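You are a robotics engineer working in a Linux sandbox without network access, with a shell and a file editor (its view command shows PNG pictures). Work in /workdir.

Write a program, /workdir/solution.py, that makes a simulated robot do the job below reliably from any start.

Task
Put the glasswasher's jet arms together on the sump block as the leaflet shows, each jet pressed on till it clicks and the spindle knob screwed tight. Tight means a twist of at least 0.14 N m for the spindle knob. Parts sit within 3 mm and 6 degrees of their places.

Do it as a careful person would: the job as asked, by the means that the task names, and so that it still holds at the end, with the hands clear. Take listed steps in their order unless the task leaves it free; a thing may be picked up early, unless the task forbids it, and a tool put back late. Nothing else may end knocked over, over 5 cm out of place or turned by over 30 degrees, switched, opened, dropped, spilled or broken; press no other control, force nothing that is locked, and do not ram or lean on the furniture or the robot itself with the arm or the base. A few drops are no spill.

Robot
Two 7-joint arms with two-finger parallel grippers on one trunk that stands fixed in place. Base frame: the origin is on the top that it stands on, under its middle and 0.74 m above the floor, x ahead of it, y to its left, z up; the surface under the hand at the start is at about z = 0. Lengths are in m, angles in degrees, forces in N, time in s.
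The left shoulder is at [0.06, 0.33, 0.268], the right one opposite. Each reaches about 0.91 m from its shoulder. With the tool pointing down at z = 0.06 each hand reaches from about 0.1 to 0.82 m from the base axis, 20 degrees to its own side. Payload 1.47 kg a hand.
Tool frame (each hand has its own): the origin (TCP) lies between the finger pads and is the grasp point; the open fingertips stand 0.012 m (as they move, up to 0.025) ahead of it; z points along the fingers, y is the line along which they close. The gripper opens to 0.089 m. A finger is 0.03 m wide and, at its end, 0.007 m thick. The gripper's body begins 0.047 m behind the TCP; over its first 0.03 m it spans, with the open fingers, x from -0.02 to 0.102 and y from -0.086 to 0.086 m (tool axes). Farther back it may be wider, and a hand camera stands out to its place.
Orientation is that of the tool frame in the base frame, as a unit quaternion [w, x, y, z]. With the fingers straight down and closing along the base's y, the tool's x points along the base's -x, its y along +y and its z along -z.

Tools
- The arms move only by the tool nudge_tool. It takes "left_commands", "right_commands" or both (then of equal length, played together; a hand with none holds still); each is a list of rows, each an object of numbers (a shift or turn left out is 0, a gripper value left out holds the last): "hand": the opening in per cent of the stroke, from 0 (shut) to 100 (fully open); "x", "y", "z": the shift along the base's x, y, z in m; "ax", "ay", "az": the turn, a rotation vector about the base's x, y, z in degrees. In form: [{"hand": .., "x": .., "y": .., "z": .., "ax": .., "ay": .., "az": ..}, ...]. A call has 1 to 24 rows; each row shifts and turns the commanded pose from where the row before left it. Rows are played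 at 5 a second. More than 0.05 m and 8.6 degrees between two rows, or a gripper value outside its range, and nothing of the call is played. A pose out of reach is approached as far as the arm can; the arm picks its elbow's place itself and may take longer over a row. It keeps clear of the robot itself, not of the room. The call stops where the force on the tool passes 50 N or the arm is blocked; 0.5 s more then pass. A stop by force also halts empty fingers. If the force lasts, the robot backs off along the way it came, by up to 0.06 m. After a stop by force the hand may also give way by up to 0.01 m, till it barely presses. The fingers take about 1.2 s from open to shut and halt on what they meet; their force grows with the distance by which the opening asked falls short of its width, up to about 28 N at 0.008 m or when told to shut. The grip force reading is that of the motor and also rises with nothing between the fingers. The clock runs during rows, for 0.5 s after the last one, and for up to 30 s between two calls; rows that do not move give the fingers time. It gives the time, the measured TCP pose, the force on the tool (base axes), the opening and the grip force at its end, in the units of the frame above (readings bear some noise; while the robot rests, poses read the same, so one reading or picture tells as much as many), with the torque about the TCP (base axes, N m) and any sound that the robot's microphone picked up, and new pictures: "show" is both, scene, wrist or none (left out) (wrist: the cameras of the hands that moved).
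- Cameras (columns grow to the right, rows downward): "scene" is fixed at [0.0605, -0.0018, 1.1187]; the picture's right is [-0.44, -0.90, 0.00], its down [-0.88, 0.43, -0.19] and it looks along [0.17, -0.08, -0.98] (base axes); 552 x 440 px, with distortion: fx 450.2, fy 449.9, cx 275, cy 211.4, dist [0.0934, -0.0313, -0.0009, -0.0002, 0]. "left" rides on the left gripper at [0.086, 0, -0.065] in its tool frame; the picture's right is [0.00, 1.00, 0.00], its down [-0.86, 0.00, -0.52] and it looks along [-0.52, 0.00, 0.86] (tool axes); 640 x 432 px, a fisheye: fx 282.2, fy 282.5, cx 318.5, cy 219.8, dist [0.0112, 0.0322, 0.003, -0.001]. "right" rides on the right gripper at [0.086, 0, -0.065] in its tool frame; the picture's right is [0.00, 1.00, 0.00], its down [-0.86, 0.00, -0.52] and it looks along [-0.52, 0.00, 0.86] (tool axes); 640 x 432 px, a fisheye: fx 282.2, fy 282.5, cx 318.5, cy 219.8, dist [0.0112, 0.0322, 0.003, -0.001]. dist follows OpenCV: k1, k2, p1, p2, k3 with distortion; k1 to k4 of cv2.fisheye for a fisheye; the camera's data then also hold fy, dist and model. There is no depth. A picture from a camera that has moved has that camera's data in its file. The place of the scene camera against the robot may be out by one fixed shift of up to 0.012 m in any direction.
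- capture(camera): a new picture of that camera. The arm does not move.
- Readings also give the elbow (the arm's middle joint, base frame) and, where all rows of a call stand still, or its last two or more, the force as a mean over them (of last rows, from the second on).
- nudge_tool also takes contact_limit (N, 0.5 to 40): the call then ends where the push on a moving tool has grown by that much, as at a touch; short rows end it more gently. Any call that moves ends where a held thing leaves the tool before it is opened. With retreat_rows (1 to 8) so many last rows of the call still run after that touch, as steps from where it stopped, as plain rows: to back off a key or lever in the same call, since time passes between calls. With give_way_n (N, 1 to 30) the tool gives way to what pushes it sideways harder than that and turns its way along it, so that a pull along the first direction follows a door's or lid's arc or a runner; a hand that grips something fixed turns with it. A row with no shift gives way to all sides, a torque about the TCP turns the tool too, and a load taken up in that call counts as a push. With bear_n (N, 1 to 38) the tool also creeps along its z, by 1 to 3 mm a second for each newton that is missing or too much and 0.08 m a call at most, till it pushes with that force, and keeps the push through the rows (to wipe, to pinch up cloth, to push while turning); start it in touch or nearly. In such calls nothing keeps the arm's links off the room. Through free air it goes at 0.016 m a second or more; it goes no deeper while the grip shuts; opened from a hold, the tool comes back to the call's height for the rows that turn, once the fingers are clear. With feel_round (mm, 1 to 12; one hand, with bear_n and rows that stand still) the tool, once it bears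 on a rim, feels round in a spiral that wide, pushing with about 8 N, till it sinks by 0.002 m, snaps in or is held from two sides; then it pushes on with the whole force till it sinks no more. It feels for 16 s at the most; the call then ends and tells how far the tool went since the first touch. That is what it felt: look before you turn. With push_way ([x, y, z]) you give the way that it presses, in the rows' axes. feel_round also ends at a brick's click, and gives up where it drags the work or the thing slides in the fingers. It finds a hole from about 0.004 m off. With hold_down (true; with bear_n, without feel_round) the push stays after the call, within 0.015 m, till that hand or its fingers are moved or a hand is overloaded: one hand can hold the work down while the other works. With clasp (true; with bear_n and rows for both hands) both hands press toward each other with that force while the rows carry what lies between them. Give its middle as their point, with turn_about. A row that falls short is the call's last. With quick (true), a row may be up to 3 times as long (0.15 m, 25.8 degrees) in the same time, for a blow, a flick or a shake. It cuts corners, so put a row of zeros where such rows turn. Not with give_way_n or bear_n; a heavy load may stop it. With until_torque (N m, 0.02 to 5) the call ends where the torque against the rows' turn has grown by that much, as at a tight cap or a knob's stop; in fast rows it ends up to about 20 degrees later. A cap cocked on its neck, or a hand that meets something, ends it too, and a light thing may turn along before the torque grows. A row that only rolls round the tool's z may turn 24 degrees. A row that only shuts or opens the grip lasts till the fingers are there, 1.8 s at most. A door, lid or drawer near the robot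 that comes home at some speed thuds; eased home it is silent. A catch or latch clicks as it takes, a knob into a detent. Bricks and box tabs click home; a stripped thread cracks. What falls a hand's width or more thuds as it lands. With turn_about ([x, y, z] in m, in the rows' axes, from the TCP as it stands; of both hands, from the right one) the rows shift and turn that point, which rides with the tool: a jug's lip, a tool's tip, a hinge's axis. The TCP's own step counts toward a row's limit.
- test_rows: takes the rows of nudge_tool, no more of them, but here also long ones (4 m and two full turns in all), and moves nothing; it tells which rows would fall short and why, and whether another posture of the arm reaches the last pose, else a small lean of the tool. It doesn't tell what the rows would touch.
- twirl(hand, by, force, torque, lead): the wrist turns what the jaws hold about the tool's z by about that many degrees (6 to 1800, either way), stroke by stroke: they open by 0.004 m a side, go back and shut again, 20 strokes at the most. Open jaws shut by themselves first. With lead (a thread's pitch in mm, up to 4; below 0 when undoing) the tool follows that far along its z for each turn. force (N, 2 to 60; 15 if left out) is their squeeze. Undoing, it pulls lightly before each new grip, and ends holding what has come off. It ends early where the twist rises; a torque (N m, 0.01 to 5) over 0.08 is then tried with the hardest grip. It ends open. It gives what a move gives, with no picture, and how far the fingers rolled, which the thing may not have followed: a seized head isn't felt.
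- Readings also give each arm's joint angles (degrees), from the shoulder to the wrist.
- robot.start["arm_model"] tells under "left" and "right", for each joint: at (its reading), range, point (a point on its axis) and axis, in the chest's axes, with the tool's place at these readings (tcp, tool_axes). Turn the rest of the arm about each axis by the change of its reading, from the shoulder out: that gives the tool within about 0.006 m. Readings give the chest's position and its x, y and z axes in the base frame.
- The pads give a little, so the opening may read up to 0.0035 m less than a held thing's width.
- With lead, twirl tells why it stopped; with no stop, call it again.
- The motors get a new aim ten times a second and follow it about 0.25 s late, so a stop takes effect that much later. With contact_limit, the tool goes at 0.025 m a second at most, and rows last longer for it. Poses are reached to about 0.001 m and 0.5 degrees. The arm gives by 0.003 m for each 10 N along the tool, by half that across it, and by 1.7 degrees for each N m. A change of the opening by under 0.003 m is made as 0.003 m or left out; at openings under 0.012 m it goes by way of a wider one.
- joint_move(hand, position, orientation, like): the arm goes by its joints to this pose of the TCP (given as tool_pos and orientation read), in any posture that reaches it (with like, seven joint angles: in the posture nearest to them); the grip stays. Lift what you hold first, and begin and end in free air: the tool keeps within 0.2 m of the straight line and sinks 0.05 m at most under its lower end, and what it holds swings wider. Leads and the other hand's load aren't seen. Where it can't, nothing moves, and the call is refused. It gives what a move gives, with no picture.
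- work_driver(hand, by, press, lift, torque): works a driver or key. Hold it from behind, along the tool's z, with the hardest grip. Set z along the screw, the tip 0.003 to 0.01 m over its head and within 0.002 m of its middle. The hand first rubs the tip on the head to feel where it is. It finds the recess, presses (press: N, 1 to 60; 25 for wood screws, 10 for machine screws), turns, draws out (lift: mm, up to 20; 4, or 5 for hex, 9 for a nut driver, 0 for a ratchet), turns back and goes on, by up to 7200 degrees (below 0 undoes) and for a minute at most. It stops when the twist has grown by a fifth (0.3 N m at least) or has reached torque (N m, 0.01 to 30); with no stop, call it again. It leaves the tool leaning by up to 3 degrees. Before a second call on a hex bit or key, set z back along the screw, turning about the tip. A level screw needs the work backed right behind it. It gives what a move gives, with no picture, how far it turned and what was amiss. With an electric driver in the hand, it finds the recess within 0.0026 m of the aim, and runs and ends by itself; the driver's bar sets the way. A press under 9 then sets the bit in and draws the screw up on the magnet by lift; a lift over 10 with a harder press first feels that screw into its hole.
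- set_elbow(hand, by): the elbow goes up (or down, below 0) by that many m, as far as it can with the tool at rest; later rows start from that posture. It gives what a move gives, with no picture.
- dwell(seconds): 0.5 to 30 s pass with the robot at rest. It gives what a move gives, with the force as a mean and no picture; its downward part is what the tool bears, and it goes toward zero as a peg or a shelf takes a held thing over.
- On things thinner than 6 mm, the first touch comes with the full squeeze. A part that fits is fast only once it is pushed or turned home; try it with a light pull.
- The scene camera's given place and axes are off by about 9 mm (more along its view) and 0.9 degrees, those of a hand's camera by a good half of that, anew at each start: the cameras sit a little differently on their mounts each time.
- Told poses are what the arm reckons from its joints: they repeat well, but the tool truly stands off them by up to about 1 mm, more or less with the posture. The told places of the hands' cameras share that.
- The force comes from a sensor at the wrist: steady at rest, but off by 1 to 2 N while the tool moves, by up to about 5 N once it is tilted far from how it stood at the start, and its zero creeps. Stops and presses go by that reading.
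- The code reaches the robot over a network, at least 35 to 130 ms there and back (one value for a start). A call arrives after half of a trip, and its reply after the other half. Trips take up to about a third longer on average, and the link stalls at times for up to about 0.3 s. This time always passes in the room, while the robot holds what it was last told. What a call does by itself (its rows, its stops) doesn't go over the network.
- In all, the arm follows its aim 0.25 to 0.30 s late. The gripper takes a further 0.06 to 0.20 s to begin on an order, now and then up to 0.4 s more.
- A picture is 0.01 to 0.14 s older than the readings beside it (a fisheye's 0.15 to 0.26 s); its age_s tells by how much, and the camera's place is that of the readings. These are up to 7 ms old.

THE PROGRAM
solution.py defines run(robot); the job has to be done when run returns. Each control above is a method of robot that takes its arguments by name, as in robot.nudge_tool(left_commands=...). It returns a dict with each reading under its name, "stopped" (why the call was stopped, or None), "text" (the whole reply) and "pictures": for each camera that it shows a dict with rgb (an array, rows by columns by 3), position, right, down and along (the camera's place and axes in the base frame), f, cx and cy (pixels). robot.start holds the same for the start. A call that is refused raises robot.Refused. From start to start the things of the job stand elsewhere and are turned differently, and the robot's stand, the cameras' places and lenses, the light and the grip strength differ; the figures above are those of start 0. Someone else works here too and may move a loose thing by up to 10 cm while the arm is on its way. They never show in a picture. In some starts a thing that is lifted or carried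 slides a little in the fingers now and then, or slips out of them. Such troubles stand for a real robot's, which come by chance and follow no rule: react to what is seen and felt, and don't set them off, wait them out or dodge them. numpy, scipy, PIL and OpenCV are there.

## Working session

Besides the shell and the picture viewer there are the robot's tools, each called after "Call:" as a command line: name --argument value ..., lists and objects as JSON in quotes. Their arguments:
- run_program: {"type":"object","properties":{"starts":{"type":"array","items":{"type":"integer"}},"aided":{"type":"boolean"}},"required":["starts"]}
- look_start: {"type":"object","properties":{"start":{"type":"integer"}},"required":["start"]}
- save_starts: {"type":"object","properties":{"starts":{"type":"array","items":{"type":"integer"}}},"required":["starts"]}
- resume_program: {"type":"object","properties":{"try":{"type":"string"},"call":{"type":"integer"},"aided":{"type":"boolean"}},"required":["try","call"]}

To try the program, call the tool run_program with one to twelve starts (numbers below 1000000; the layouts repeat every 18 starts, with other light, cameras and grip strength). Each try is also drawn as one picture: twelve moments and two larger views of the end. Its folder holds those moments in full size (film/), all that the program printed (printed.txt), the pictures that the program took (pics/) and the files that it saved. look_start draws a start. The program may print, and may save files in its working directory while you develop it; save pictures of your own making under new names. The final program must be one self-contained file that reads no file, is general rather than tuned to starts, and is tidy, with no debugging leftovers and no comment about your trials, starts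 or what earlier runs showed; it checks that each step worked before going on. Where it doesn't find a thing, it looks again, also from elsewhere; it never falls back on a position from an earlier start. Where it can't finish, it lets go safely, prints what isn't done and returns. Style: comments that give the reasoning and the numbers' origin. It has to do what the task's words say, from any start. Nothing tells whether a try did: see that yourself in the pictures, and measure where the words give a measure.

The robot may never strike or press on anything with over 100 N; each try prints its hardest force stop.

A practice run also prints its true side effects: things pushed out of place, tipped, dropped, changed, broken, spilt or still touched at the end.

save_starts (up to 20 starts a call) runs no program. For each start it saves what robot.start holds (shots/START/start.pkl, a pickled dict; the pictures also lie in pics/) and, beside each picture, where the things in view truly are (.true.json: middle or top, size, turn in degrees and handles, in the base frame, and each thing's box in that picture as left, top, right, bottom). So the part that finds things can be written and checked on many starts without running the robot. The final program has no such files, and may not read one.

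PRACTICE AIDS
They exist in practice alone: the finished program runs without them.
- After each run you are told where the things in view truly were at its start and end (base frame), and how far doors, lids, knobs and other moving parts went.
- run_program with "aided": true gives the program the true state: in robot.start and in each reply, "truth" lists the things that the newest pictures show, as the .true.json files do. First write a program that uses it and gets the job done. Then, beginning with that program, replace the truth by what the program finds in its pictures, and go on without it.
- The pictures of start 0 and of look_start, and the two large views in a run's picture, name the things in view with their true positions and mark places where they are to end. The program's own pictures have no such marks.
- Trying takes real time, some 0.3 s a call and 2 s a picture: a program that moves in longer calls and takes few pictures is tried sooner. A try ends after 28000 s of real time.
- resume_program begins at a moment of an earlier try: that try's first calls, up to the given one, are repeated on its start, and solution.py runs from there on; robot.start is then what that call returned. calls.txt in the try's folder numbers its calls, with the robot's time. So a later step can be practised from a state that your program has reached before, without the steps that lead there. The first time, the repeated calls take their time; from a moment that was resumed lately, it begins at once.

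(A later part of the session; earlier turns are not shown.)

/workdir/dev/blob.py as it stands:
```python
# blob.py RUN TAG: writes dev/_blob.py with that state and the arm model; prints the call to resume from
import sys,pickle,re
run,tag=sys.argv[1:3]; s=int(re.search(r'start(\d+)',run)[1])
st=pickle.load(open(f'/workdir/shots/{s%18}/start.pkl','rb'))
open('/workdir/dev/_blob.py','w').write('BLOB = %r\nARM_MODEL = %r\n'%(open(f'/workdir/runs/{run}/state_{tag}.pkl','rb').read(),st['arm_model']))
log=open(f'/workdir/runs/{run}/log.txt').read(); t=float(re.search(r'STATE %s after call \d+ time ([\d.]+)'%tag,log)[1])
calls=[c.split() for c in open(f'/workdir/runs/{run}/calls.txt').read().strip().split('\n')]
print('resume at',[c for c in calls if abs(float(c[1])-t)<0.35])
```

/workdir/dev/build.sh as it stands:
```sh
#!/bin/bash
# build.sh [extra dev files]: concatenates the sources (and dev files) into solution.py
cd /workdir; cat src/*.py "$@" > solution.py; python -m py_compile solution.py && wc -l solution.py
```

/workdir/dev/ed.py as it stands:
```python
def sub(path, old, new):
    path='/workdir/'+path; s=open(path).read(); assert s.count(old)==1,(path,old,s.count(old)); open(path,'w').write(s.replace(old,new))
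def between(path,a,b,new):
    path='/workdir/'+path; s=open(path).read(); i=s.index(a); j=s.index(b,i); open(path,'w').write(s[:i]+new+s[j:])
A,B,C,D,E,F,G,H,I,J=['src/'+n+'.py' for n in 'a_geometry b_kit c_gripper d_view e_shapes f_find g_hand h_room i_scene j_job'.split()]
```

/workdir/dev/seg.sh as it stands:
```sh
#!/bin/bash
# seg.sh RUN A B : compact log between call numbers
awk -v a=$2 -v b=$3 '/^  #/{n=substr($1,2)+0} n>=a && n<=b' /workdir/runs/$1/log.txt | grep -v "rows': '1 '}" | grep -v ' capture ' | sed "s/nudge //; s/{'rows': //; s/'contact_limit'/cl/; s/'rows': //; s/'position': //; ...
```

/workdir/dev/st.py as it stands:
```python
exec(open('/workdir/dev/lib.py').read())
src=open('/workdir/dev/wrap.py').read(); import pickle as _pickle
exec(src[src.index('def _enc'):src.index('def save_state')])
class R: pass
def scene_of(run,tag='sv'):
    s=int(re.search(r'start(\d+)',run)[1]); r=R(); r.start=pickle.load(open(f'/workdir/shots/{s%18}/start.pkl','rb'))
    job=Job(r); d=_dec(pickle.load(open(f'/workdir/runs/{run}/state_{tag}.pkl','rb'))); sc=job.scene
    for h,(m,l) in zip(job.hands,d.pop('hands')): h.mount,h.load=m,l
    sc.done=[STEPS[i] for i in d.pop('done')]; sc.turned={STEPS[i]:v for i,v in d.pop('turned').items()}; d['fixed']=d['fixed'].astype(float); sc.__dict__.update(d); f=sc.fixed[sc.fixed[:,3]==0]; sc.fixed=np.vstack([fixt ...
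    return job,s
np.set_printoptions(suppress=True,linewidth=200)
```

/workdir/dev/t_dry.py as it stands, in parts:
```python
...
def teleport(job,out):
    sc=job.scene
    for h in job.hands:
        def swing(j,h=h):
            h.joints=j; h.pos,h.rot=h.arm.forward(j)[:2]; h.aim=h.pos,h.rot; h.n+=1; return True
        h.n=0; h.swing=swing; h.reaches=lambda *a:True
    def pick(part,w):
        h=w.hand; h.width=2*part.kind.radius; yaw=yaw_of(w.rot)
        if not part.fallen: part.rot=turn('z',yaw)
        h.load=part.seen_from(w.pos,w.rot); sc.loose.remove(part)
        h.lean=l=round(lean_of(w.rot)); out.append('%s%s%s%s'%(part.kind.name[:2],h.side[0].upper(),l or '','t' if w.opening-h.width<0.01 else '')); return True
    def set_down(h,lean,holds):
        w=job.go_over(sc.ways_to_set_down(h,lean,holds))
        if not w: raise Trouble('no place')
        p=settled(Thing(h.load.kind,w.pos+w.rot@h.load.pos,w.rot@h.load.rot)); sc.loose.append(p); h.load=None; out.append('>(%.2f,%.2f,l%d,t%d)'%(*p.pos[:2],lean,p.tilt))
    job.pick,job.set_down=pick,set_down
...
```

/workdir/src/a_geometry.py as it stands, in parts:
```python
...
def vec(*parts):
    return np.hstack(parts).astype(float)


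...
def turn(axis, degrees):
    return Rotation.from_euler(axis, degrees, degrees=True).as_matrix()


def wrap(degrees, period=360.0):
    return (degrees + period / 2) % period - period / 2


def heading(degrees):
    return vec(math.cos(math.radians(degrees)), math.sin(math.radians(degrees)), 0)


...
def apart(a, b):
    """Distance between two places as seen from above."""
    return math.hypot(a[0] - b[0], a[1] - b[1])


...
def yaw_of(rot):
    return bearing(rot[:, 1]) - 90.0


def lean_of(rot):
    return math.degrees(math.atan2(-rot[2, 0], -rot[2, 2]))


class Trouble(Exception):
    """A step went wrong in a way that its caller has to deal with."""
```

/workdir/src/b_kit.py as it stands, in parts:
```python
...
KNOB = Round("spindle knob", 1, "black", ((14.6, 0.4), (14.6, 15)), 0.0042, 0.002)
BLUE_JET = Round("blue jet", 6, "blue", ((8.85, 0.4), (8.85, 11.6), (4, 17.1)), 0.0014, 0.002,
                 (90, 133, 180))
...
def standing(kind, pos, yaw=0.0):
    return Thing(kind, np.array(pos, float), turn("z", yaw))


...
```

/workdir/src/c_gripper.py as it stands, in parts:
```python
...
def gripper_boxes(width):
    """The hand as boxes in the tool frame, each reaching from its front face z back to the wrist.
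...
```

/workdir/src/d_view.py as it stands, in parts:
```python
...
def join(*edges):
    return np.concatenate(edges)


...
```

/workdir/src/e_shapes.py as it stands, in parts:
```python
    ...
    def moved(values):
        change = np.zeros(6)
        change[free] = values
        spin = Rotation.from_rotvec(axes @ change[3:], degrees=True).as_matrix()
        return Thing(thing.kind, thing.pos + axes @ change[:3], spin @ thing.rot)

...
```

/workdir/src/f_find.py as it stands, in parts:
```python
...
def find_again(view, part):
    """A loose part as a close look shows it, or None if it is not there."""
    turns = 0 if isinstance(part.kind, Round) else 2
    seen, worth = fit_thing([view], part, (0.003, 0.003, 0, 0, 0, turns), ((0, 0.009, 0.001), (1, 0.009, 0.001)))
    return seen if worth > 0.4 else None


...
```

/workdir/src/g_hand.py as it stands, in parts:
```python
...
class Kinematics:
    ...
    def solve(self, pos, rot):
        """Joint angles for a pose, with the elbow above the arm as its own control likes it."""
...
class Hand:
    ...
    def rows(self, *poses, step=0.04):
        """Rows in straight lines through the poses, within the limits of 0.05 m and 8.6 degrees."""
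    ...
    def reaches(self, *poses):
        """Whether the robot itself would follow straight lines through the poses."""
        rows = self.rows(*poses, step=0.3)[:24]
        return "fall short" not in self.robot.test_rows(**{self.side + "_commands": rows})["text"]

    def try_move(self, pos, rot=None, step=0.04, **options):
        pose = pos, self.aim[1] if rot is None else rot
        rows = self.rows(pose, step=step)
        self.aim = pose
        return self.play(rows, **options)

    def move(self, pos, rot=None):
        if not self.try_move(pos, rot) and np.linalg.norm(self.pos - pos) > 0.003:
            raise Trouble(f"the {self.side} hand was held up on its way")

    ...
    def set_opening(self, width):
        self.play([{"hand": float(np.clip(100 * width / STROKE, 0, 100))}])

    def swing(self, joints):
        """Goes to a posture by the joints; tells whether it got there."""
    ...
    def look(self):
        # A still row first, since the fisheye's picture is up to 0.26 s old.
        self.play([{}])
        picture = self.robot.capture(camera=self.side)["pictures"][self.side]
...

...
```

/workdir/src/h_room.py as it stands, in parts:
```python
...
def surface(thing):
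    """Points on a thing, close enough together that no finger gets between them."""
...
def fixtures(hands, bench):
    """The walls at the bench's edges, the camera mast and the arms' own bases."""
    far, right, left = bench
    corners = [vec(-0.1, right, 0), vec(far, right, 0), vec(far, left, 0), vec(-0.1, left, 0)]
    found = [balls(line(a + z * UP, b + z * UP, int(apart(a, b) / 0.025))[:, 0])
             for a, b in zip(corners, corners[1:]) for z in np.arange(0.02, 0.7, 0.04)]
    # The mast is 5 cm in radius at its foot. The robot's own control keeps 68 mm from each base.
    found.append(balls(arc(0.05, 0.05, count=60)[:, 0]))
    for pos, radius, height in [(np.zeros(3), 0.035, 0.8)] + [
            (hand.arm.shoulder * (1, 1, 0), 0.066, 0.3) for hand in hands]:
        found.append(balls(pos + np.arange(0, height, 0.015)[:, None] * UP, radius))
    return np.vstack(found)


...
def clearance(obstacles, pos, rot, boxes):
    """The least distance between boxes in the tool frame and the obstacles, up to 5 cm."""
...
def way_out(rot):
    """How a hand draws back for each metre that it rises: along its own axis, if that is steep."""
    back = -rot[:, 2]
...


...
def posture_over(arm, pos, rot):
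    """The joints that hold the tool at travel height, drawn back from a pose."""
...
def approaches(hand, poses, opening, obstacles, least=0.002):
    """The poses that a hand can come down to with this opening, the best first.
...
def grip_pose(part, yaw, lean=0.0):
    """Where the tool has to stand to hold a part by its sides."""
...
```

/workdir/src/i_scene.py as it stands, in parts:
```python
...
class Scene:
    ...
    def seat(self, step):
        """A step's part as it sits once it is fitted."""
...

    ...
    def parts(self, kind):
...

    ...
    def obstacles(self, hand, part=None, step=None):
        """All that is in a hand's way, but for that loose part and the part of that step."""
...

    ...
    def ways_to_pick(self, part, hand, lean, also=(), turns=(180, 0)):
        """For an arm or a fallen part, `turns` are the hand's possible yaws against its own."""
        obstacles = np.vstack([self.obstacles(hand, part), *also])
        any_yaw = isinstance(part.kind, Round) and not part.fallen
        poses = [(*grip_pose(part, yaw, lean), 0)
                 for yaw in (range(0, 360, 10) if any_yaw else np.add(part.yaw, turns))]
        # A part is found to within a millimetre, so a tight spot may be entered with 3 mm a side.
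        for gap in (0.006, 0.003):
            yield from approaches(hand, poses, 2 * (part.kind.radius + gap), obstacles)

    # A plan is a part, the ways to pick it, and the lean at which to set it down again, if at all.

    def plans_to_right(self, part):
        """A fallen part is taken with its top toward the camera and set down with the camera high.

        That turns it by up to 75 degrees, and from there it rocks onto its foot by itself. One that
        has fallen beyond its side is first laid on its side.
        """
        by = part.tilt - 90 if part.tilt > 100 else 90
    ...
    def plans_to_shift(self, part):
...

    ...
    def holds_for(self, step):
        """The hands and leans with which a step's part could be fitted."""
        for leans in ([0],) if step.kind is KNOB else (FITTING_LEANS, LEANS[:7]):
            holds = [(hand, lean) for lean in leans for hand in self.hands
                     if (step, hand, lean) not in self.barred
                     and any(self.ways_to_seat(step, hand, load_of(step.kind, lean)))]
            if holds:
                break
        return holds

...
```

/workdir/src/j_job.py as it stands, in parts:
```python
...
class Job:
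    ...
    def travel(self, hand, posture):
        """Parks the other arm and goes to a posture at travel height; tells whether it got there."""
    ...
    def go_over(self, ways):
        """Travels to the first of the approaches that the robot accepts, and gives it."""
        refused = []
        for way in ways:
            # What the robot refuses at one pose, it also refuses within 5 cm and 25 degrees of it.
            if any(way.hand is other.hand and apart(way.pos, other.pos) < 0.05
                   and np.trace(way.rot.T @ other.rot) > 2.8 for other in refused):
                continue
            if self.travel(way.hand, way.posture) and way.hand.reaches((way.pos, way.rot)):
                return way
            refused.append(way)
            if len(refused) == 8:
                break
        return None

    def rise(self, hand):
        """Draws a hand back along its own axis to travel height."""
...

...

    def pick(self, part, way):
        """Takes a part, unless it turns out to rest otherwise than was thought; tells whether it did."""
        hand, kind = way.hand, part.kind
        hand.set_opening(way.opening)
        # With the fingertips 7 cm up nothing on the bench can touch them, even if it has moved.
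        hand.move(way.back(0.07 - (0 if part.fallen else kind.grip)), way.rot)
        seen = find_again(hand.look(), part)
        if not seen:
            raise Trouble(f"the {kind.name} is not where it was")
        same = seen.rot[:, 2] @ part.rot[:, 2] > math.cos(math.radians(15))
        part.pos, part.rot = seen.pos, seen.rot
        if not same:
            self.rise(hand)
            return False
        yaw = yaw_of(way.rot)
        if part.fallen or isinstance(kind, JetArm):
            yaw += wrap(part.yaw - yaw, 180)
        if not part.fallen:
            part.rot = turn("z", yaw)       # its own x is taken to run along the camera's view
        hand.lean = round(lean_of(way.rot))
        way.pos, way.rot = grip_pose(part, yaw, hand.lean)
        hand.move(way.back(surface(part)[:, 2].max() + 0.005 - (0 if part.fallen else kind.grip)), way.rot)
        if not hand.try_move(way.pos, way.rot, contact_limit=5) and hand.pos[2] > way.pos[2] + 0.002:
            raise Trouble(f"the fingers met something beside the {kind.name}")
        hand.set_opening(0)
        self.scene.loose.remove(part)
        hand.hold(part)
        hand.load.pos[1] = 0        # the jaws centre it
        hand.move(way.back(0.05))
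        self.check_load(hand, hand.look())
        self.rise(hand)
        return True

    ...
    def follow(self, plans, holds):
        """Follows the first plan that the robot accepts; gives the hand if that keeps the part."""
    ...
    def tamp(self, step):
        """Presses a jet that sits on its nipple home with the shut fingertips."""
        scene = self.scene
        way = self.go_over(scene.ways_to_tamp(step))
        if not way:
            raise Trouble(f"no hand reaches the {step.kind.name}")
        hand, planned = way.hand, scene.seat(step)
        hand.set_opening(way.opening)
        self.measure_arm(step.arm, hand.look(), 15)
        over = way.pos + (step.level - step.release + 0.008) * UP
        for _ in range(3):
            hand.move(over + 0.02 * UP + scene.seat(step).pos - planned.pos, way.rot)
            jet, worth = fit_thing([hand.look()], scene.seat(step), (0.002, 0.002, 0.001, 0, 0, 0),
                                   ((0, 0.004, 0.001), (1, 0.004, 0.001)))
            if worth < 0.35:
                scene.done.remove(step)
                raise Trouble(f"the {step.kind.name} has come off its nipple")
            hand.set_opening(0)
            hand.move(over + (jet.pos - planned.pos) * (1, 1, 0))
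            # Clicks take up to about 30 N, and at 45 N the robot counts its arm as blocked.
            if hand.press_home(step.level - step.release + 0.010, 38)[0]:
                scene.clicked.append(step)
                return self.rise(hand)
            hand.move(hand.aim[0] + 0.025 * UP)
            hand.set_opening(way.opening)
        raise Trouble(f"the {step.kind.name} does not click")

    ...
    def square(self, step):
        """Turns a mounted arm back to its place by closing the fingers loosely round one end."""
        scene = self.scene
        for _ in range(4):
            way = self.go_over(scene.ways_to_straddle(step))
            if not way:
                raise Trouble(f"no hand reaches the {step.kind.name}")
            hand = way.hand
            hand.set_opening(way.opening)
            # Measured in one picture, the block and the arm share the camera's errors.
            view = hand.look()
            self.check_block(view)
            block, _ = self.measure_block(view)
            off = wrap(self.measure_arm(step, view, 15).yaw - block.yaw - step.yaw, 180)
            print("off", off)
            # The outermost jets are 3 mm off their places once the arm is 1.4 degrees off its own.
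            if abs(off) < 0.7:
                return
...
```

View /workdir/runs/024_start66/film.png

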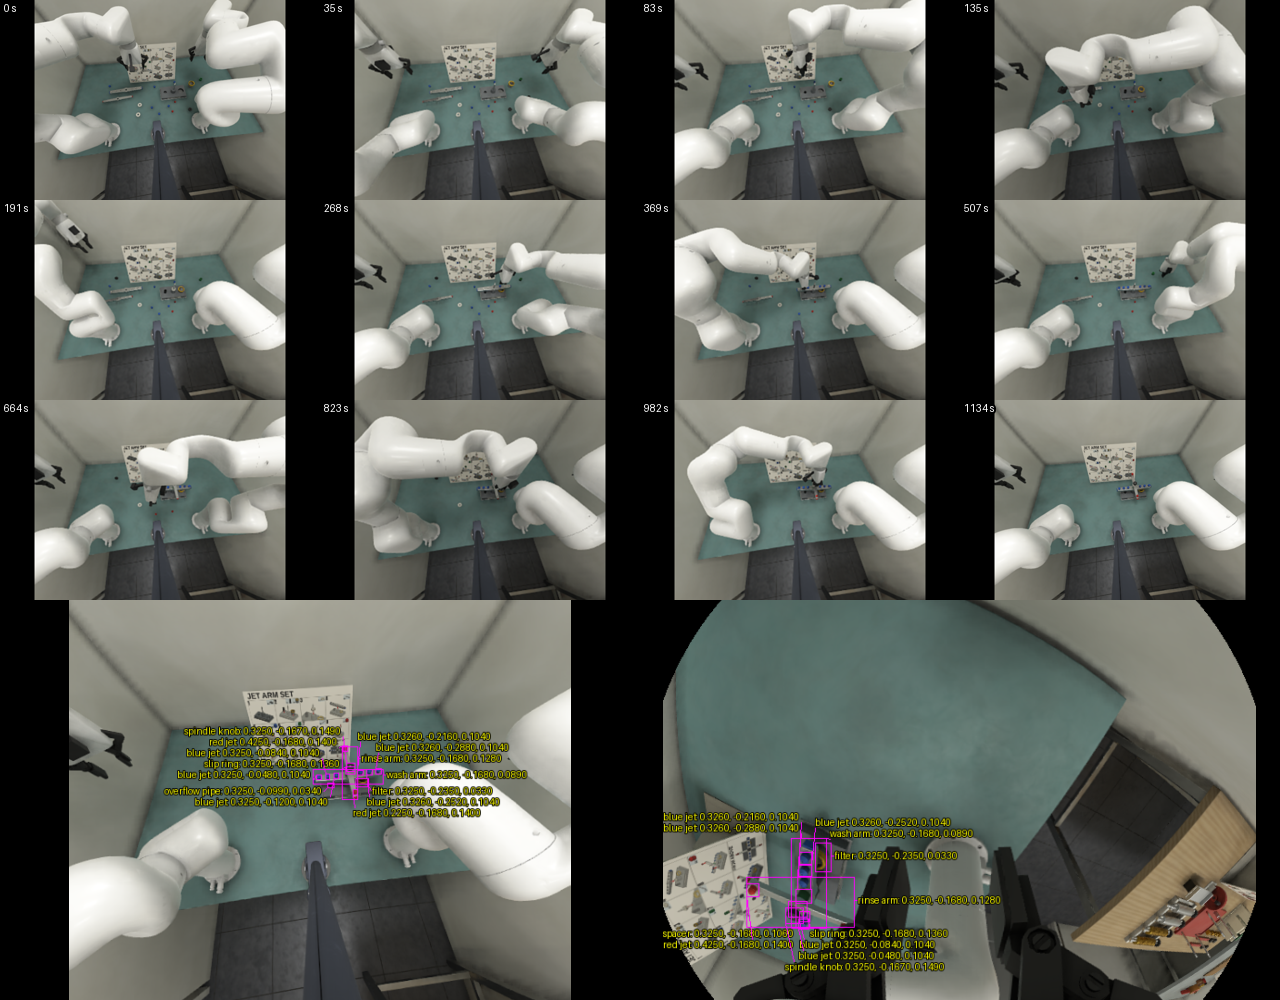

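```bash
cd /workdir && W=200 dev/seg.sh 024_start67 124 160; W=200 dev/seg.sh 024_start67 255 264
```

```text
 #124 joint r {[0.246 -0.454 0.293] -> [246.4 -455.0 292.4] F[-0.4 0.1 -0.1] w45.2 g0 
 #125 joint r {[0.14 -0.555 0.29] -> [138.6 -555.9 290.0] F[-0.6 0.1 -0.1] w45.2 g0 
PICK spindle knob right [ 0.103 -0.456 0. ] tilt 0 yaw -250 lean 22
 #127 r 1 hand=46 -> [139.0 -555.7 290.0] F[-0.5 0.2 -0.1] w41.2 g0 
 #128 r 6 x-26.3 y+72.3 z-190.6 -> [112.7 -482.8 99.3] F[-0.4 0.1 0.1] w41.2 g0 
FIT find_again spindle knob d[0.1 0.8 0. ] r[0. 0. 0.] at [ 103.5 -455.4 0. ] yaw 0.0 worth 0.86 
 #131 r 2 x-6.8 y+19.8 z-50 -> [106.4 -463.2 48.8] F[-0.5 0.2 0.0] w41.2 g0 
 #132 r {cl: 5 1 x-2.5 y+6.8 z-18 -> [103.5 -456.4 31.1] F[-0.3 0.0 0.2] w41.2 g0 
 #133 r 1 hand=0 -> [103.5 -456.4 31.2] F[-0.4 0.1 0.3] w28.8 g28 
 #134 r 2 x+6.9 y-19 z+50 -> [110.3 -475.8 81.7] F[-0.5 -0.3 -0.1] w28.8 g28 
FIT check_load spindle knob d[1. 0.6 0. ] r[0. 0. 0.] at [ 108.9 -474.4 50.3] yaw -250.0 worth 0.48 free [ 7. 0.3 32.5] tilt 0.2 w0.65
 #137 r 6 x+28.8 y-79.1 z+208.6 -> [139.6 -555.1 290.3] F[-0.5 0.3 -0.2] w28.8 g28 
SETDOWN spindle knob 22
 #138 joint r {[0.454 -0.323 0.324] -> [453.8 -324.3 323.5] F[-0.5 -0.2 -0.1] w28.8 g28 
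 #139 joint r {[0.242 0.174 0.29] -> [242.2 172.7 289.7] F[-0.6 -0.2 -0.3] w28.8 g28 
 #141 r 7 x-85.3 y-49.2 z-243.7 -> [156.8 124.8 45.9] F[-0.4 -0.1 -0.2] w28.8 g28 
 #142 r 1 x-5.2 y-3 z-7 -> [151.2 122.2 40.3] F[-0.2 0.0 -0.6] w28.8 g28 
 #143 r {cl: 3 6 z-10 -> [151.1 121.9 31.2] F[-0.5 0.1 0.0] w28.8 g28 row 6: TOUCH 
 #144 r 1 hand=45 -> [151.1 121.9 31.2] F[-0.5 -0.2 -0.3] w39.6 g0 
 #145 r 7 x+91 y+52.1 z+258.8 -> [242.9 172.9 289.9] F[-0.4 0.0 -0.4] w39.6 g0 
LEFT AT [0.15 0.12 0. ] 0
 #146 joint r {[0.465 -0.305 0.358] -> [465.1 -305.0 358.6] F[-0.4 0.1 -0.1] w39.6 g0 
 #147 joint r {[0.174 -0.575 0.33] -> [173.5 -574.1 330.2] F[-0.1 -0.1 0.0] w39.6 g0 
 #148 joint l {[0.416 0.096 0.343] -> [416.1 97.1 342.6] F[0.2 -0.2 -0.5] w88.4 g0 
 #149 joint l {[0.236 -0.228 0.29] -> [236.3 -226.9 289.9] F[0.0 -0.2 -0.3] w88.4 g0 
 #150 test_rows left 1 x-80 y-67.1 z-258.4: left hand would fall short: row 1 (row 1: the arm would meet the other arm; short by 0.176 m and 0.0 degrees; another posture of the arm reaches the last po
 #151 joint l {[0.255 -0.211 0.29] -> [254.6 -211.7 289.7] F[0.0 -0.7 -0.3] w88.4 g0 
PICK blue jet left [ 0.155 -0.296 0. ] tilt 0 yaw -140 lean 28
 #153 l 1 hand=33 -> [254.6 -211.6 289.7] F[0.2 -0.3 -0.1] w30.0 g0 
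 #154 l 6 x-72.7 y-61 z-189.9 -> [182.2 -272.8 99.9] F[0.7 -0.1 0.1] w30.0 g0 
FIT find_again blue jet d[-0.6 -1.2 0. ] r[0. 0. 0.] at [ 154. -296.8 0. ] yaw 0.0 worth 0.82 
 #157 l 2 x-19 y-16.6 z-47.9 -> [163.9 -288.8 54.0] F[0.2 -0.2 -0.3] w30.0 g0 
 #158 l {cl: 5 1 x-7.7 y-6.5 z-20.1 -> [163.9 -288.8 53.9] F[0.1 -0.4 -0.4] w30.0 g0 {left hand out of reach approached as far as the arm can: "row 1 (row 1: the arm would meet the robots body; short 
Trouble: the fingers met something beside the blue jet.
 #159 l 7 x+89.9 y+76.5 z+236.1 -> [253.7 -212.1 289.6] F[-0.3 -0.1 -0.7] w30.0 g0 
 #160 joint l {[0.35 0.25 0.28] -> [349.6 250.2 280.1] F[0.1 -0.3 -0.7] w30.0 g0 
 #255 joint r {[0.3 -0.402 0.305] -> [299.9 -401.3 305.9] F[-0.3 0.1 0.0] w88.4 g0 
 #256 joint r {[0.256 -0.21 0.29] -> [255.5 -209.5 289.6] F[-0.5 0.2 -0.3] w88.4 g0 
PICK blue jet right [ 0.156 -0.294 0. ] tilt 0 yaw -140 lean 28
 #258 r 1 hand=33 -> [255.7 -209.9 290.1] F[-0.1 0.1 -0.2] w29.6 g0 
 #259 r 6 x-72.7 y-61 z-189.9 -> [182.8 -271.7 99.7] F[-0.4 0.1 0.0] w29.6 g0 
FIT find_again blue jet d[-2.3 -2.6 0. ] r[0. 0. 0.] at [ 153.2 -296.8 0. ] yaw 0.0 worth 0.79 
 #262 r 2 x-20.7 y-18 z-47.9 -> [162.1 -289.2 51.2] F[-0.5 0.0 -0.4] w29.6 g0 
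 #263 r {cl: 5 1 x-7.7 y-6.5 z-20.1 -> [162.5 -289.1 51.9] F[-0.2 0.0 -0.3] w29.6 g0 {right hand out of reach approached as far as the arm can: "row 1 (row 1: the arm would meet the robots body; short
Trouble: the fingers met something beside the blue jet.
 #264 r 7 x+90.9 y+76.9 z+238.1 -> [252.9 -212.2 290.4] F[0.0 0.1 -0.6] w29.6 g0 
```

```bash
cd /workdir && cat > dev/t.py <<'E'
exec(open('/workdir/dev/st.py').read())
job,s=scene_of('024_start67','2'); sc=job.scene; L,Rr=job.hands
part=min(sc.parts(BLUE_JET),key=lambda p:apart(p.pos,(0.154,-0.296))); part.pos=vec(0.154,-0.2965,0)
sc.loose=[p for p in sc.loose if p.kind is not KNOB]
for h in (Rr,L):
 ob=sc.obstacles(h,part); base=ob[ob[:,3]==0.066]; rest=ob[ob[:,3]!=0.066]
 for lean in (22,28,33):
  for yaw in (-190,-180,-170,-160,-150,-140,-130,-120):
    pos,rot=grip_pose(part,yaw,lean); boxes=gripper_boxes(2*(part.kind.radius+0.003))
    r=[min(clearance(o,pos+rise*way_out(rot),rot,boxes) for rise in np.arange(0,0.2,0.03)) for o in (base,rest)]
    print(h.side,lean,yaw,np.round(np.array(r)*1000), h.arm.solve(pos,rot) is not None, end=' | ')
  print()
E
python dev/t.py; sed -n '/STEP 3/,$p' runs/024_start67/log.txt | grep -m3 "out of reach" | cut -c150-500
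```

```text
right 22 -190 [3. 0.] False | right 22 -180 [5. 0.] False | right 22 -170 [9. 0.] False | right 22 -160 [10.  0.] False | right 22 -150 [8. 0.] False | right 22 -140 [ 5. 14.] False | right 22 -130 [ 3. 16.] False | right 22 -120 [ 2. 21.] False | 
right 28 -190 [4. 0.] False | right 28 -180 [5. 0.] False | right 28 -170 [8. 0.] True | right 28 -160 [10.  0.] True | right 28 -150 [8. 0.] True | right 28 -140 [5. 3.] False | right 28 -130 [3. 4.] False | right 28 -120 [ 3. 12.] False | 
right 33 -190 [3. 0.] True | right 33 -180 [5. 0.] True | right 33 -170 [8. 0.] True | right 33 -160 [10.  0.] True | right 33 -150 [8. 0.] True | right 33 -140 [5. 0.] True | right 33 -130 [3. 0.] True | right 33 -120 [3. 5.] True | 
left 22 -190 [3. 0.] True | left 22 -180 [5. 0.] True | left 22 -170 [9. 0.] True | left 22 -160 [10.  0.] True | left 22 -150 [8. 0.] True | left 22 -140 [5. 6.] True | left 22 -130 [3. 2.] True | left 22 -120 [ 2. -2.] True | 
left 28 -190 [4. 0.] True | left 28 -180 [5. 0.] True | left 28 -170 [8. 0.] True | left 28 -160 [10.  0.] True | left 28 -150 [8. 0.] True | left 28 -140 [5. 3.] True | left 28 -130 [3. 4.] True | left 28 -120 [ 3. 12.] True | 
left 33 -190 [3. 0.] True | left 33 -180 [5. 0.] True | left 33 -170 [8. 0.] True | left 33 -160 [10.  0.] True | left 33 -150 [8. 0.] True | left 33 -140 [5. 0.] True | left 33 -130 [3. 0.] True | left 33 -120 [3. 5.] True | 
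'left hand out of reach, approached as far as the arm can': "row 1 (row 1: the arm would meet the robot's body; short by 0.022 m and 0.0 degrees)"}
'left hand out of reach, approached as far as the arm can': "row 1 (row 1: the arm would meet the robot's body; short by 0.022 m and 0.0 degrees)"}
{'right hand out of reach, approached as far as the arm can': "row 1 (row 1: the arm would meet the robot's body; short by 0.023 m and 0.0 degrees)"}
```

```bash
cd /workdir && python dev/blob.py 024_start67 2; sed -n 150,162p runs/024_start67/calls.txt; cat > dev/x7.py <<'E'


def run(robot):
    import re
    job = Job(robot); L, R = job.hands; sc = job.scene
    part = standing(BLUE_JET, (0.154, -0.2965, 0))
    base = sc.fixed[sc.fixed[:, 3] == 0.066]
    job.swing(L, sc.parked[L], None)
    for lean, yaw in ((28, -150), (33, -160), (33, -140), (33, -130)):
        pos, rot = grip_pose(part, yaw, lean)
        j = posture_over(R.arm, pos, rot)
        if j is None or not job.travel(R, j): print('no', lean, yaw); continue
        for op in (0.030, 0.024):
            R.set_opening(op); out = []
            for back in np.arange(-0.006, 0.0121, 0.002):
                p = pos - back * heading(yaw)
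                t = robot.test_rows(right_commands=R.rows((p, rot), step=0.3))['text']
                out.append('%d:%s(%d)' % (round(back * 1e3), 'X' if 'fall short' in t else 'ok', round(1e3 * clearance(base, p, rot, gripper_boxes(op)))))
            print(lean, yaw, op, ' '.join(out))
E
sed -i 's/^def run(robot):\n    import re//' dev/x7.py; dev/build.sh dev/_blob.py dev/x7.py dev/wrap.py dev/wrap2.py
```

```text
resume at [['123', '158.7', 's', 'nudge_tool']]
150 201.7 s test_rows
151 203.6 s joint_move
152 203.7 s test_rows
153 205.3 s nudge_tool
154 207.2 s nudge_tool
155 208.0 s nudge_tool
156 208.1 s capture
157 209.3 s nudge_tool
158 210.1 s nudge_tool
159 212.1 s nudge_tool
160 216.2 s joint_move
161 217.8 s nudge_tool
162 218.6 s nudge_tool
2057 solution.py
```

Call:
resume_program --try "024_start67" --call 147 --aided true

```text
start 67: the program ran to its end; ended at 219 s after 93 calls; force stops 0; side effects: none; picture: runs/025_start67/film.png
truly, at the start (base frame, m): filter middle [0.376, -0.566, 0.025], turned -16.0 degrees; overflow pipe middle [0.381, -0.645, 0.026], turned -24.0 degrees; slip ring middle [0.179, -0.122, 0.005], turned -157.0 degrees; slip ring middle [0.245, -0.091, 0.005], turned 36.0 degrees; wash arm middle [0.473, 0.183, 0.014], turned 73.0 degrees; spacer middle [0.307, -0.623, 0.011], turned -100.0 degrees; rinse arm middle [0.243, 0.081, 0.011], turned 82.0 degrees; blue jet middle [0.304, -0.038, 0.009], turned 171.0 degrees; blue jet middle [0.346, -0.134, 0.009], turned 53.0 degrees; blue jet middle [0.397, -0.327, 0.009], turned -149.0 degrees; blue jet middle [0.154, -0.296, 0.009], turned 111.0 degrees; blue jet middle [0.368, 0.137, 0.009], turned 161.0 degrees; blue jet middle [0.326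, 0.042, 0.009], turned 134.0 degrees; red jet middle [0.247, -0.166, 0.009], turned 141.0 degrees; red jet middle [0.2, -0.479, 0.009], turned -100.0 degrees; spindle knob middle [0.103, -0.455, 0.008], turned -95.0 degrees
truly, at the end (base frame, m): filter middle [0.274, -0.386, 0.033], turned 144.0 degrees; overflow pipe middle [0.275, -0.249, 0.034], turned -45.0 degrees; slip ring middle [0.179, -0.122, 0.005], turned -157.0 degrees; slip ring middle [0.275, -0.317, 0.071], turned -16.0 degrees; wash arm middle [0.473, 0.183, 0.014], turned 73.0 degrees; spacer middle [0.307, -0.623, 0.011], turned -100.0 degrees; rinse arm middle [0.243, 0.081, 0.011], turned 82.0 degrees; blue jet middle [0.304, -0.038, 0.009], turned 171.0 degrees; blue jet middle [0.346, -0.134, 0.009], turned 53.0 degrees; blue jet middle [0.397, -0.327, 0.009], turned -149.0 degrees; blue jet middle [0.154, -0.296, 0.009], turned 111.0 degrees; blue jet middle [0.368, 0.137, 0.009], turned 161.0 degrees; blue jet middle [0.326, 0.042, 0.009], turned 134.0 degrees; red jet middle [0.247, -0.166, 0.009], turned 141.0 degrees; red jet middle [0.2, -0.479, 0.009], turned -100.0 degrees; spindle knob middle [0.149, 0.122, 0.008], turned 6.0 degrees
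```

```bash
cd /workdir && grep -v "^  #" runs/025_start67/log.txt
```

```text
mount left [-4.536  0.396  7.675 -0.682  0.116  0.38 ]
mount right [-5.425 -1.506  4.265  0.714 -0.408 -0.064]
28 -150 0.03 -6:X(2) -4:X(4) -2:ok(6) 0:ok(8) 2:ok(10) 4:ok(12) 6:ok(14) 8:ok(16) 10:ok(18) 12:ok(20)
28 -150 0.024 -6:X(2) -4:X(4) -2:X(6) 0:ok(8) 2:ok(10) 4:ok(12) 6:ok(14) 8:ok(16) 10:ok(18) 12:ok(20)
33 -160 0.03 -6:X(5) -4:X(7) -2:X(9) 0:ok(11) 2:ok(13) 4:ok(15) 6:ok(17) 8:ok(19) 10:ok(21) 12:ok(23)
33 -160 0.024 -6:X(4) -4:X(6) -2:X(8) 0:ok(10) 2:ok(12) 4:ok(14) 6:ok(16) 8:ok(18) 10:ok(20) 12:ok(22)
33 -140 0.03 -6:X(-2) -4:X(0) -2:X(2) 0:X(4) 2:X(6) 4:ok(8) 6:ok(10) 8:ok(12) 10:ok(14) 12:ok(16)
33 -140 0.024 -6:X(-1) -4:X(1) -2:X(3) 0:X(5) 2:X(7) 4:ok(9) 6:ok(11) 8:ok(13) 10:ok(15) 12:ok(16)
33 -130 0.03 -6:X(-3) -4:X(-2) -2:X(0) 0:X(2) 2:X(4) 4:X(6) 6:X(7) 8:ok(9) 10:ok(11) 12:ok(13)
33 -130 0.024 -6:X(-2) -4:X(0) -2:X(1) 0:X(3) 2:X(5) 4:X(7) 6:ok(9) 8:ok(10) 10:ok(12) 12:ok(14)
cpu 0
```

```bash
cd /workdir && python - <<'E'
exec(open('/workdir/dev/ed.py').read())
sub(H,'''    # The mast is 5 cm in radius at its foot. The robot's own control keeps 68 mm from each base.''','''    # The mast is 5 cm in radius at its foot. The robot's own control keeps 75 mm from a base's axis.''')
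sub(H,'(1, 1, 0), 0.066, 0.3)','(1, 1, 0), 0.073, 0.3)')
between(I,'''        poses = [(*grip_pose(part, yaw, lean), 0)
''','''    # A plan is a part''','''        yaws = range(0, 360, 10) if any_yaw else np.add(part.yaw, turns)
        poses = [(*grip_pose(part, yaw, lean), 0) for yaw in yaws]
        # A part is found to within a millimetre, so a tight spot may be entered with 3 mm a side.
        for gap in (0.006, 0.003):
            yield from approaches(hand, poses, 2 * (part.kind.radius + gap), obstacles)
        # The pads are wide enough to take it even if they stop 7 mm short.
        poses = [(pos - 0.007 * heading(yaw_of(rot)), rot, 0) for pos, rot, _ in poses if any_yaw]
        yield from approaches(hand, poses, 2 * (part.kind.radius + 0.003), obstacles)

''')
between(J,'''    def pick(self''','''        hand.set_opening(0)
        self.scene.loose''','''    def pick(self, part, way):
        """Takes a part, unless a close look calls for a new plan; tells whether it did."""
        hand, kind = way.hand, part.kind
        grip = 0 if part.fallen else kind.grip
        # With the fingertips 7 cm up nothing on the bench can touch them, even if it has moved.
        hand.move(way.back(0.07 - grip), way.rot)
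        seen = find_again(hand.look(), part)
        if not seen:
            raise Trouble(f"the {kind.name} is not where it was")
        same = seen.rot[:, 2] @ part.rot[:, 2] > math.cos(math.radians(15))
        spin = turn("z", wrap(seen.yaw - part.yaw))
        way.pos, way.rot = seen.pos + spin @ (way.pos - part.pos), spin @ way.rot
        part.pos, part.rot = seen.pos, seen.rot
        if not same or not hand.reaches((way.pos, way.rot)):
            self.rise(hand)
            return False
        if not part.fallen:
            part.rot = turn("z", yaw_of(way.rot))       # its x is taken to run along the camera's view
        hand.lean = round(lean_of(way.rot))
        hand.move(way.back(surface(part)[:, 2].max() + 0.005 - grip), way.rot)
        if not hand.try_move(way.pos, way.rot, contact_limit=5) and hand.pos[2] > way.pos[2] + 0.002:
            raise Trouble(f"the fingers met something beside the {kind.name}")
''')
sub(J,'''            if self.travel(way.hand, way.posture) and way.hand.reaches((way.pos, way.rot)):
                return way
''','''            if self.travel(way.hand, way.posture):
                if not way.hand.load:
                    way.hand.set_opening(way.opening)
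                if way.hand.reaches((way.pos, way.rot)):
                    return way
''')
sub(J,'''        hand, planned = way.hand, scene.seat(step)
        hand.set_opening(way.opening)
''','''        hand, planned = way.hand, scene.seat(step)
''')
sub(J,'''            hand = way.hand
            hand.set_opening(way.opening)
''','''            hand = way.hand
''')
sub(J,'''            if holds:
                self.follow(self.scene.plans_to_shift(part), holds)
''','''            for _ in range(3):
                if holds and part in self.scene.loose:
                    self.follow(self.scene.plans_to_shift(part), holds)
''')
sub('dev/t_dry.py',"h.n=0; h.swing=swing;","h.n=0; h.swing=swing; h.set_opening=lambda w,h=h:setattr(h,'width',w);")
E
(python dev/t_dry.py runs/013* > /tmp/d1.txt & python dev/t_dry.py runs/014* > /tmp/d2.txt; wait; cat /tmp/d1.txt /tmp/d2.txt); grep -v "^  #" runs/024_start66/log.txt | grep -v "^FIT\|TEXT\|^STATE" | cut -c1-150
```

```text
0 ovL fiR slR reL8t >(0.15,0.03,l8,t0) waL blR blR blR blL blR blR spR spL8 >(0.54,0.21,l8,t0) riL reRt reL@20 slL spL | swings [30, 35] t=16
1 ovR fiR slR waL blR blR blR blL blR8 blR22t >(0.12,0.15,l22,t0) blR spL reR >(0.54,-0.45,l0,t0) reL8 >(0.15,0.00,l8,t0) riL reR reL@20 slR spR15 >(0.12,0.06,l15,t0) spR | swings [27, 44] t=14
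2 ovR fiL8t^0.22 slR blL >(0.51,0.42,l0,t0) waL blR blR blR blL blR8 blL spR reL >(0.15,0.00,l0,t0) riL reR reR15 slR8 spR | swings [29, 39] t=15
3 ovR fiR8 slR waL blR blR blR blL blRt blL8 spR riL reR reL@20 slR spR | swings [25, 39] t=14
4 ovR fiR slR spL15 >(0.54,0.24,l15,t0) spR15 >(0.54,-0.45,l15,t0) waL blR blR blR blL blR blL8 spR riR-8 reR reR8 slR spL | swings [20, 39] t=16
5 ovR fiL8^0.22 slR waL blR blR blR blL blR blL spR riL reR reL8 slRt spR15t >(0.12,0.15,l15,t0) spR | swings [29, 42] t=14
6 ovR fiR slR reL22t >(0.33,0.03,l22,t0) waL blR blR blR blR blR blL spR8 riL reR reR slR spR | swings [16, 35] t=11
7 ovL8 fiR slL waL blR blR blR blL blR blR spR reR >(0.54,-0.45,l0,t0) riL reR reL@20 slL8 spR | swings [26, 34] t=12
8 ovR fiR slR blL >(0.15,0.00,l0,t0) blL15t >(0.54,0.45,l15,t0) reR >(0.15,0.15,l0,t0) waL blR blR blR blL blR8 blLt spR28t >(0.15,0.03,l28,t0) spR riL reR reR slR spR | swings [28, 48] t=17
9 ovR fiR8 slR waL blR blR blR blL blR blL spR riL reR8t reR15 slL8 spR | swings [22, 37] t=14
10 ovR fiR15 slL blR15 >(0.54,-0.45,l15,t0) waL blL blL blL8@20[T8] blL blR8@30[T8] blR spR reL8 >(0.27,0.09,l8,t0) riR-15 reR reR slR15 spR15 >(0.42,-0.42,l15,t0) spR | swings [24, 40] t=15
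11 ovR fiR slR waL blR blL blLt^0.25 blR8 blL8 blR15 spR28 >(0.39,-0.51,l28,t0) spR riL reR reR slL spR | swings [24, 38] t=13
12 ovR8 fiR slR spL15t >(0.54,0.30,l15,t0) waL blR blR blR blL blR blL spR reL >(0.15,0.00,l0,t0) riL reR reRt slR spL | swings [29, 39] t=16
13 ovR fiR slR spR22 >(0.15,0.12,l22,t0) blL22t >(0.42,0.39,l22,t0) reL >(0.42,-0.03,l0,t0) waL^0.25 blR blR blR blR blR blL spR riR reR reR22[T22] slR spR | swings [16, 41] t=20
14 ovR fiR slR waL blR blR blR blL blR8 blL8 spR8 riR15 reR reL@20 slR spR | swings [19, 36] t=17
15 ovR fiL8^0.25 slR blL >(0.54,0.36,l0,t0) spL15t >(0.54,0.45,l15,t0) reL8t >(0.36,0.21,l8,t0) waL blR blL blR blL blR blL8 spL reR >(0.21,-0.60,l0,t0) riR reR reR slR spR | swings [41, 44] t=19
16 ovL fiL8^0.22 slR waL blR blR blR blR blR blL spR8t riR15 reR reR15 slL spR | swings [19, 33] t=15
17 ovR fiR15t slR spR22 >(0.18,-0.03,l22,t0) waL blR blR blR blR blR8 blR8 spR riR-15 reR reR8[T8] slL spR | swings [9, 40] t=15
CAL [-1.58  0.42 -0.9   0.47  0.44  0.01]
CAL [ 4.32 -3.09  2.15 -0.01  0.    0.02]
SURVEY block [ 326 -168] -90; leaflet [474  -6] 0; wash arm [395 234] -266; rinse arm [319 298] -264; overflow pipe [ 233 -440]; filter [ 378 -340]; b
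mount left [-1.577  0.42  -0.903  0.469  0.444  0.007]
mount right [ 4.323 -3.087  2.149 -0.009  0.002  0.016]
STEP 0 overflow pipe -0.068
PICK overflow pipe right [ 0.233 -0.44   0.   ] tilt 0 yaw -210 lean 8
STEP 1 filter 0.068
PICK filter right [ 0.378 -0.34   0.   ] tilt 0 yaw -180 lean -0
STEP 2 slip ring 0
PICK slip ring right [0.161 0.142 0.   ] tilt 0 yaw -100 lean -0
STEP 3 wash arm 0
PICK spindle knob left [ 0.158 -0.278  0.   ] tilt 0 yaw -150 lean 22
SETDOWN spindle knob 22
LEFT AT [0.541 0.33  0.   ] 0
PICK wash arm left [0.395 0.234 0.   ] tilt 0 yaw -266 lean -0
STEP 4 blue jet 0.048
PICK blue jet right [ 0.44  -0.205  0.   ] tilt 0 yaw -210 lean -0
TAMP
STEP 5 blue jet -0.048
PICK blue jet right [ 0.41  -0.015  0.   ] tilt 0 yaw -140 lean -0
STEP 6 blue jet 0.084
PICK blue jet right [0.21  0.025 0.   ] tilt 0 yaw -110 lean -0
STEP 7 blue jet -0.084
PICK blue jet left [ 0.207 -0.112  0.   ] tilt 0 yaw -250 lean -0
TAMP
STEP 8 blue jet 0.12
PICK blue jet right [ 0.151 -0.027  0.   ] tilt 0 yaw -110 lean -0
STEP 9 blue jet -0.12
PICK blue jet left [0.461 0.382 0.   ] tilt 0 yaw -170 lean -0
TAMP
STEP 10 spacer 0
PICK spacer right [ 0.434 -0.451  0.   ] tilt 0 yaw -200 lean -0
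Trouble: the spacer is no longer between the fingers.
SURVEY block [ 324 -168] -90; leaflet [474  -6] 0; rinse arm [320 298] -264; spindle knob [544 329]; spacer [ 511 -401]; slip ring [243 126]; red jet 
STEP 10 spacer 0
PICK spacer right [ 0.511 -0.401  0.   ] tilt 0 yaw -190 lean -0
STEP 11 rinse arm 0
PICK red jet left [ 0.237 -0.172  0.   ] tilt 0 yaw -10 lean -0
SETDOWN red jet 0
LEFT AT [ 0.15 -0.    0.  ] 0
PICK rinse arm left [0.32  0.298 0.   ] tilt 0 yaw -264 lean -0
STEP 12 red jet 0.1
PICK red jet right [ 0.15 -0.    0.  ] tilt 0 yaw -110 lean -0
TAMP
STEP 13 red jet -0.1
PICK red jet left [ 0.157 -0.137  0.   ] tilt 0 yaw -50 lean 8
Trouble: the red jet cannot be brought to its seat.
SETDOWN red jet 8
LEFT AT [0.54 0.45 0.  ] 0
SURVEY block [ 325 -168] -90; leaflet [474  -6] 0; spindle knob [544 330]; slip ring [244 127]; red jet [542 449] MISSING []
STEP 13 red jet -0.1
PICK red jet left [0.542 0.449 0.   ] tilt 0 yaw -170 lean -0
TAMP
STEP 14 slip ring 0
PICK slip ring right [0.244 0.127 0.   ] tilt 0 yaw -110 lean -0
STEP 15 spindle knob 0
PICK spindle knob left [0.544 0.33  0.   ] tilt 0 yaw -180 lean -0
knob foot 0.1427990917581045
STEP square wash arm
off -4.8199660729703595
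off 1.6073045815562068
off -0.34185616931380025
STEP square rinse arm
off 1.2158670612709273
off -0.17022713055307293
The jet arms are put together.
cpu 39
```

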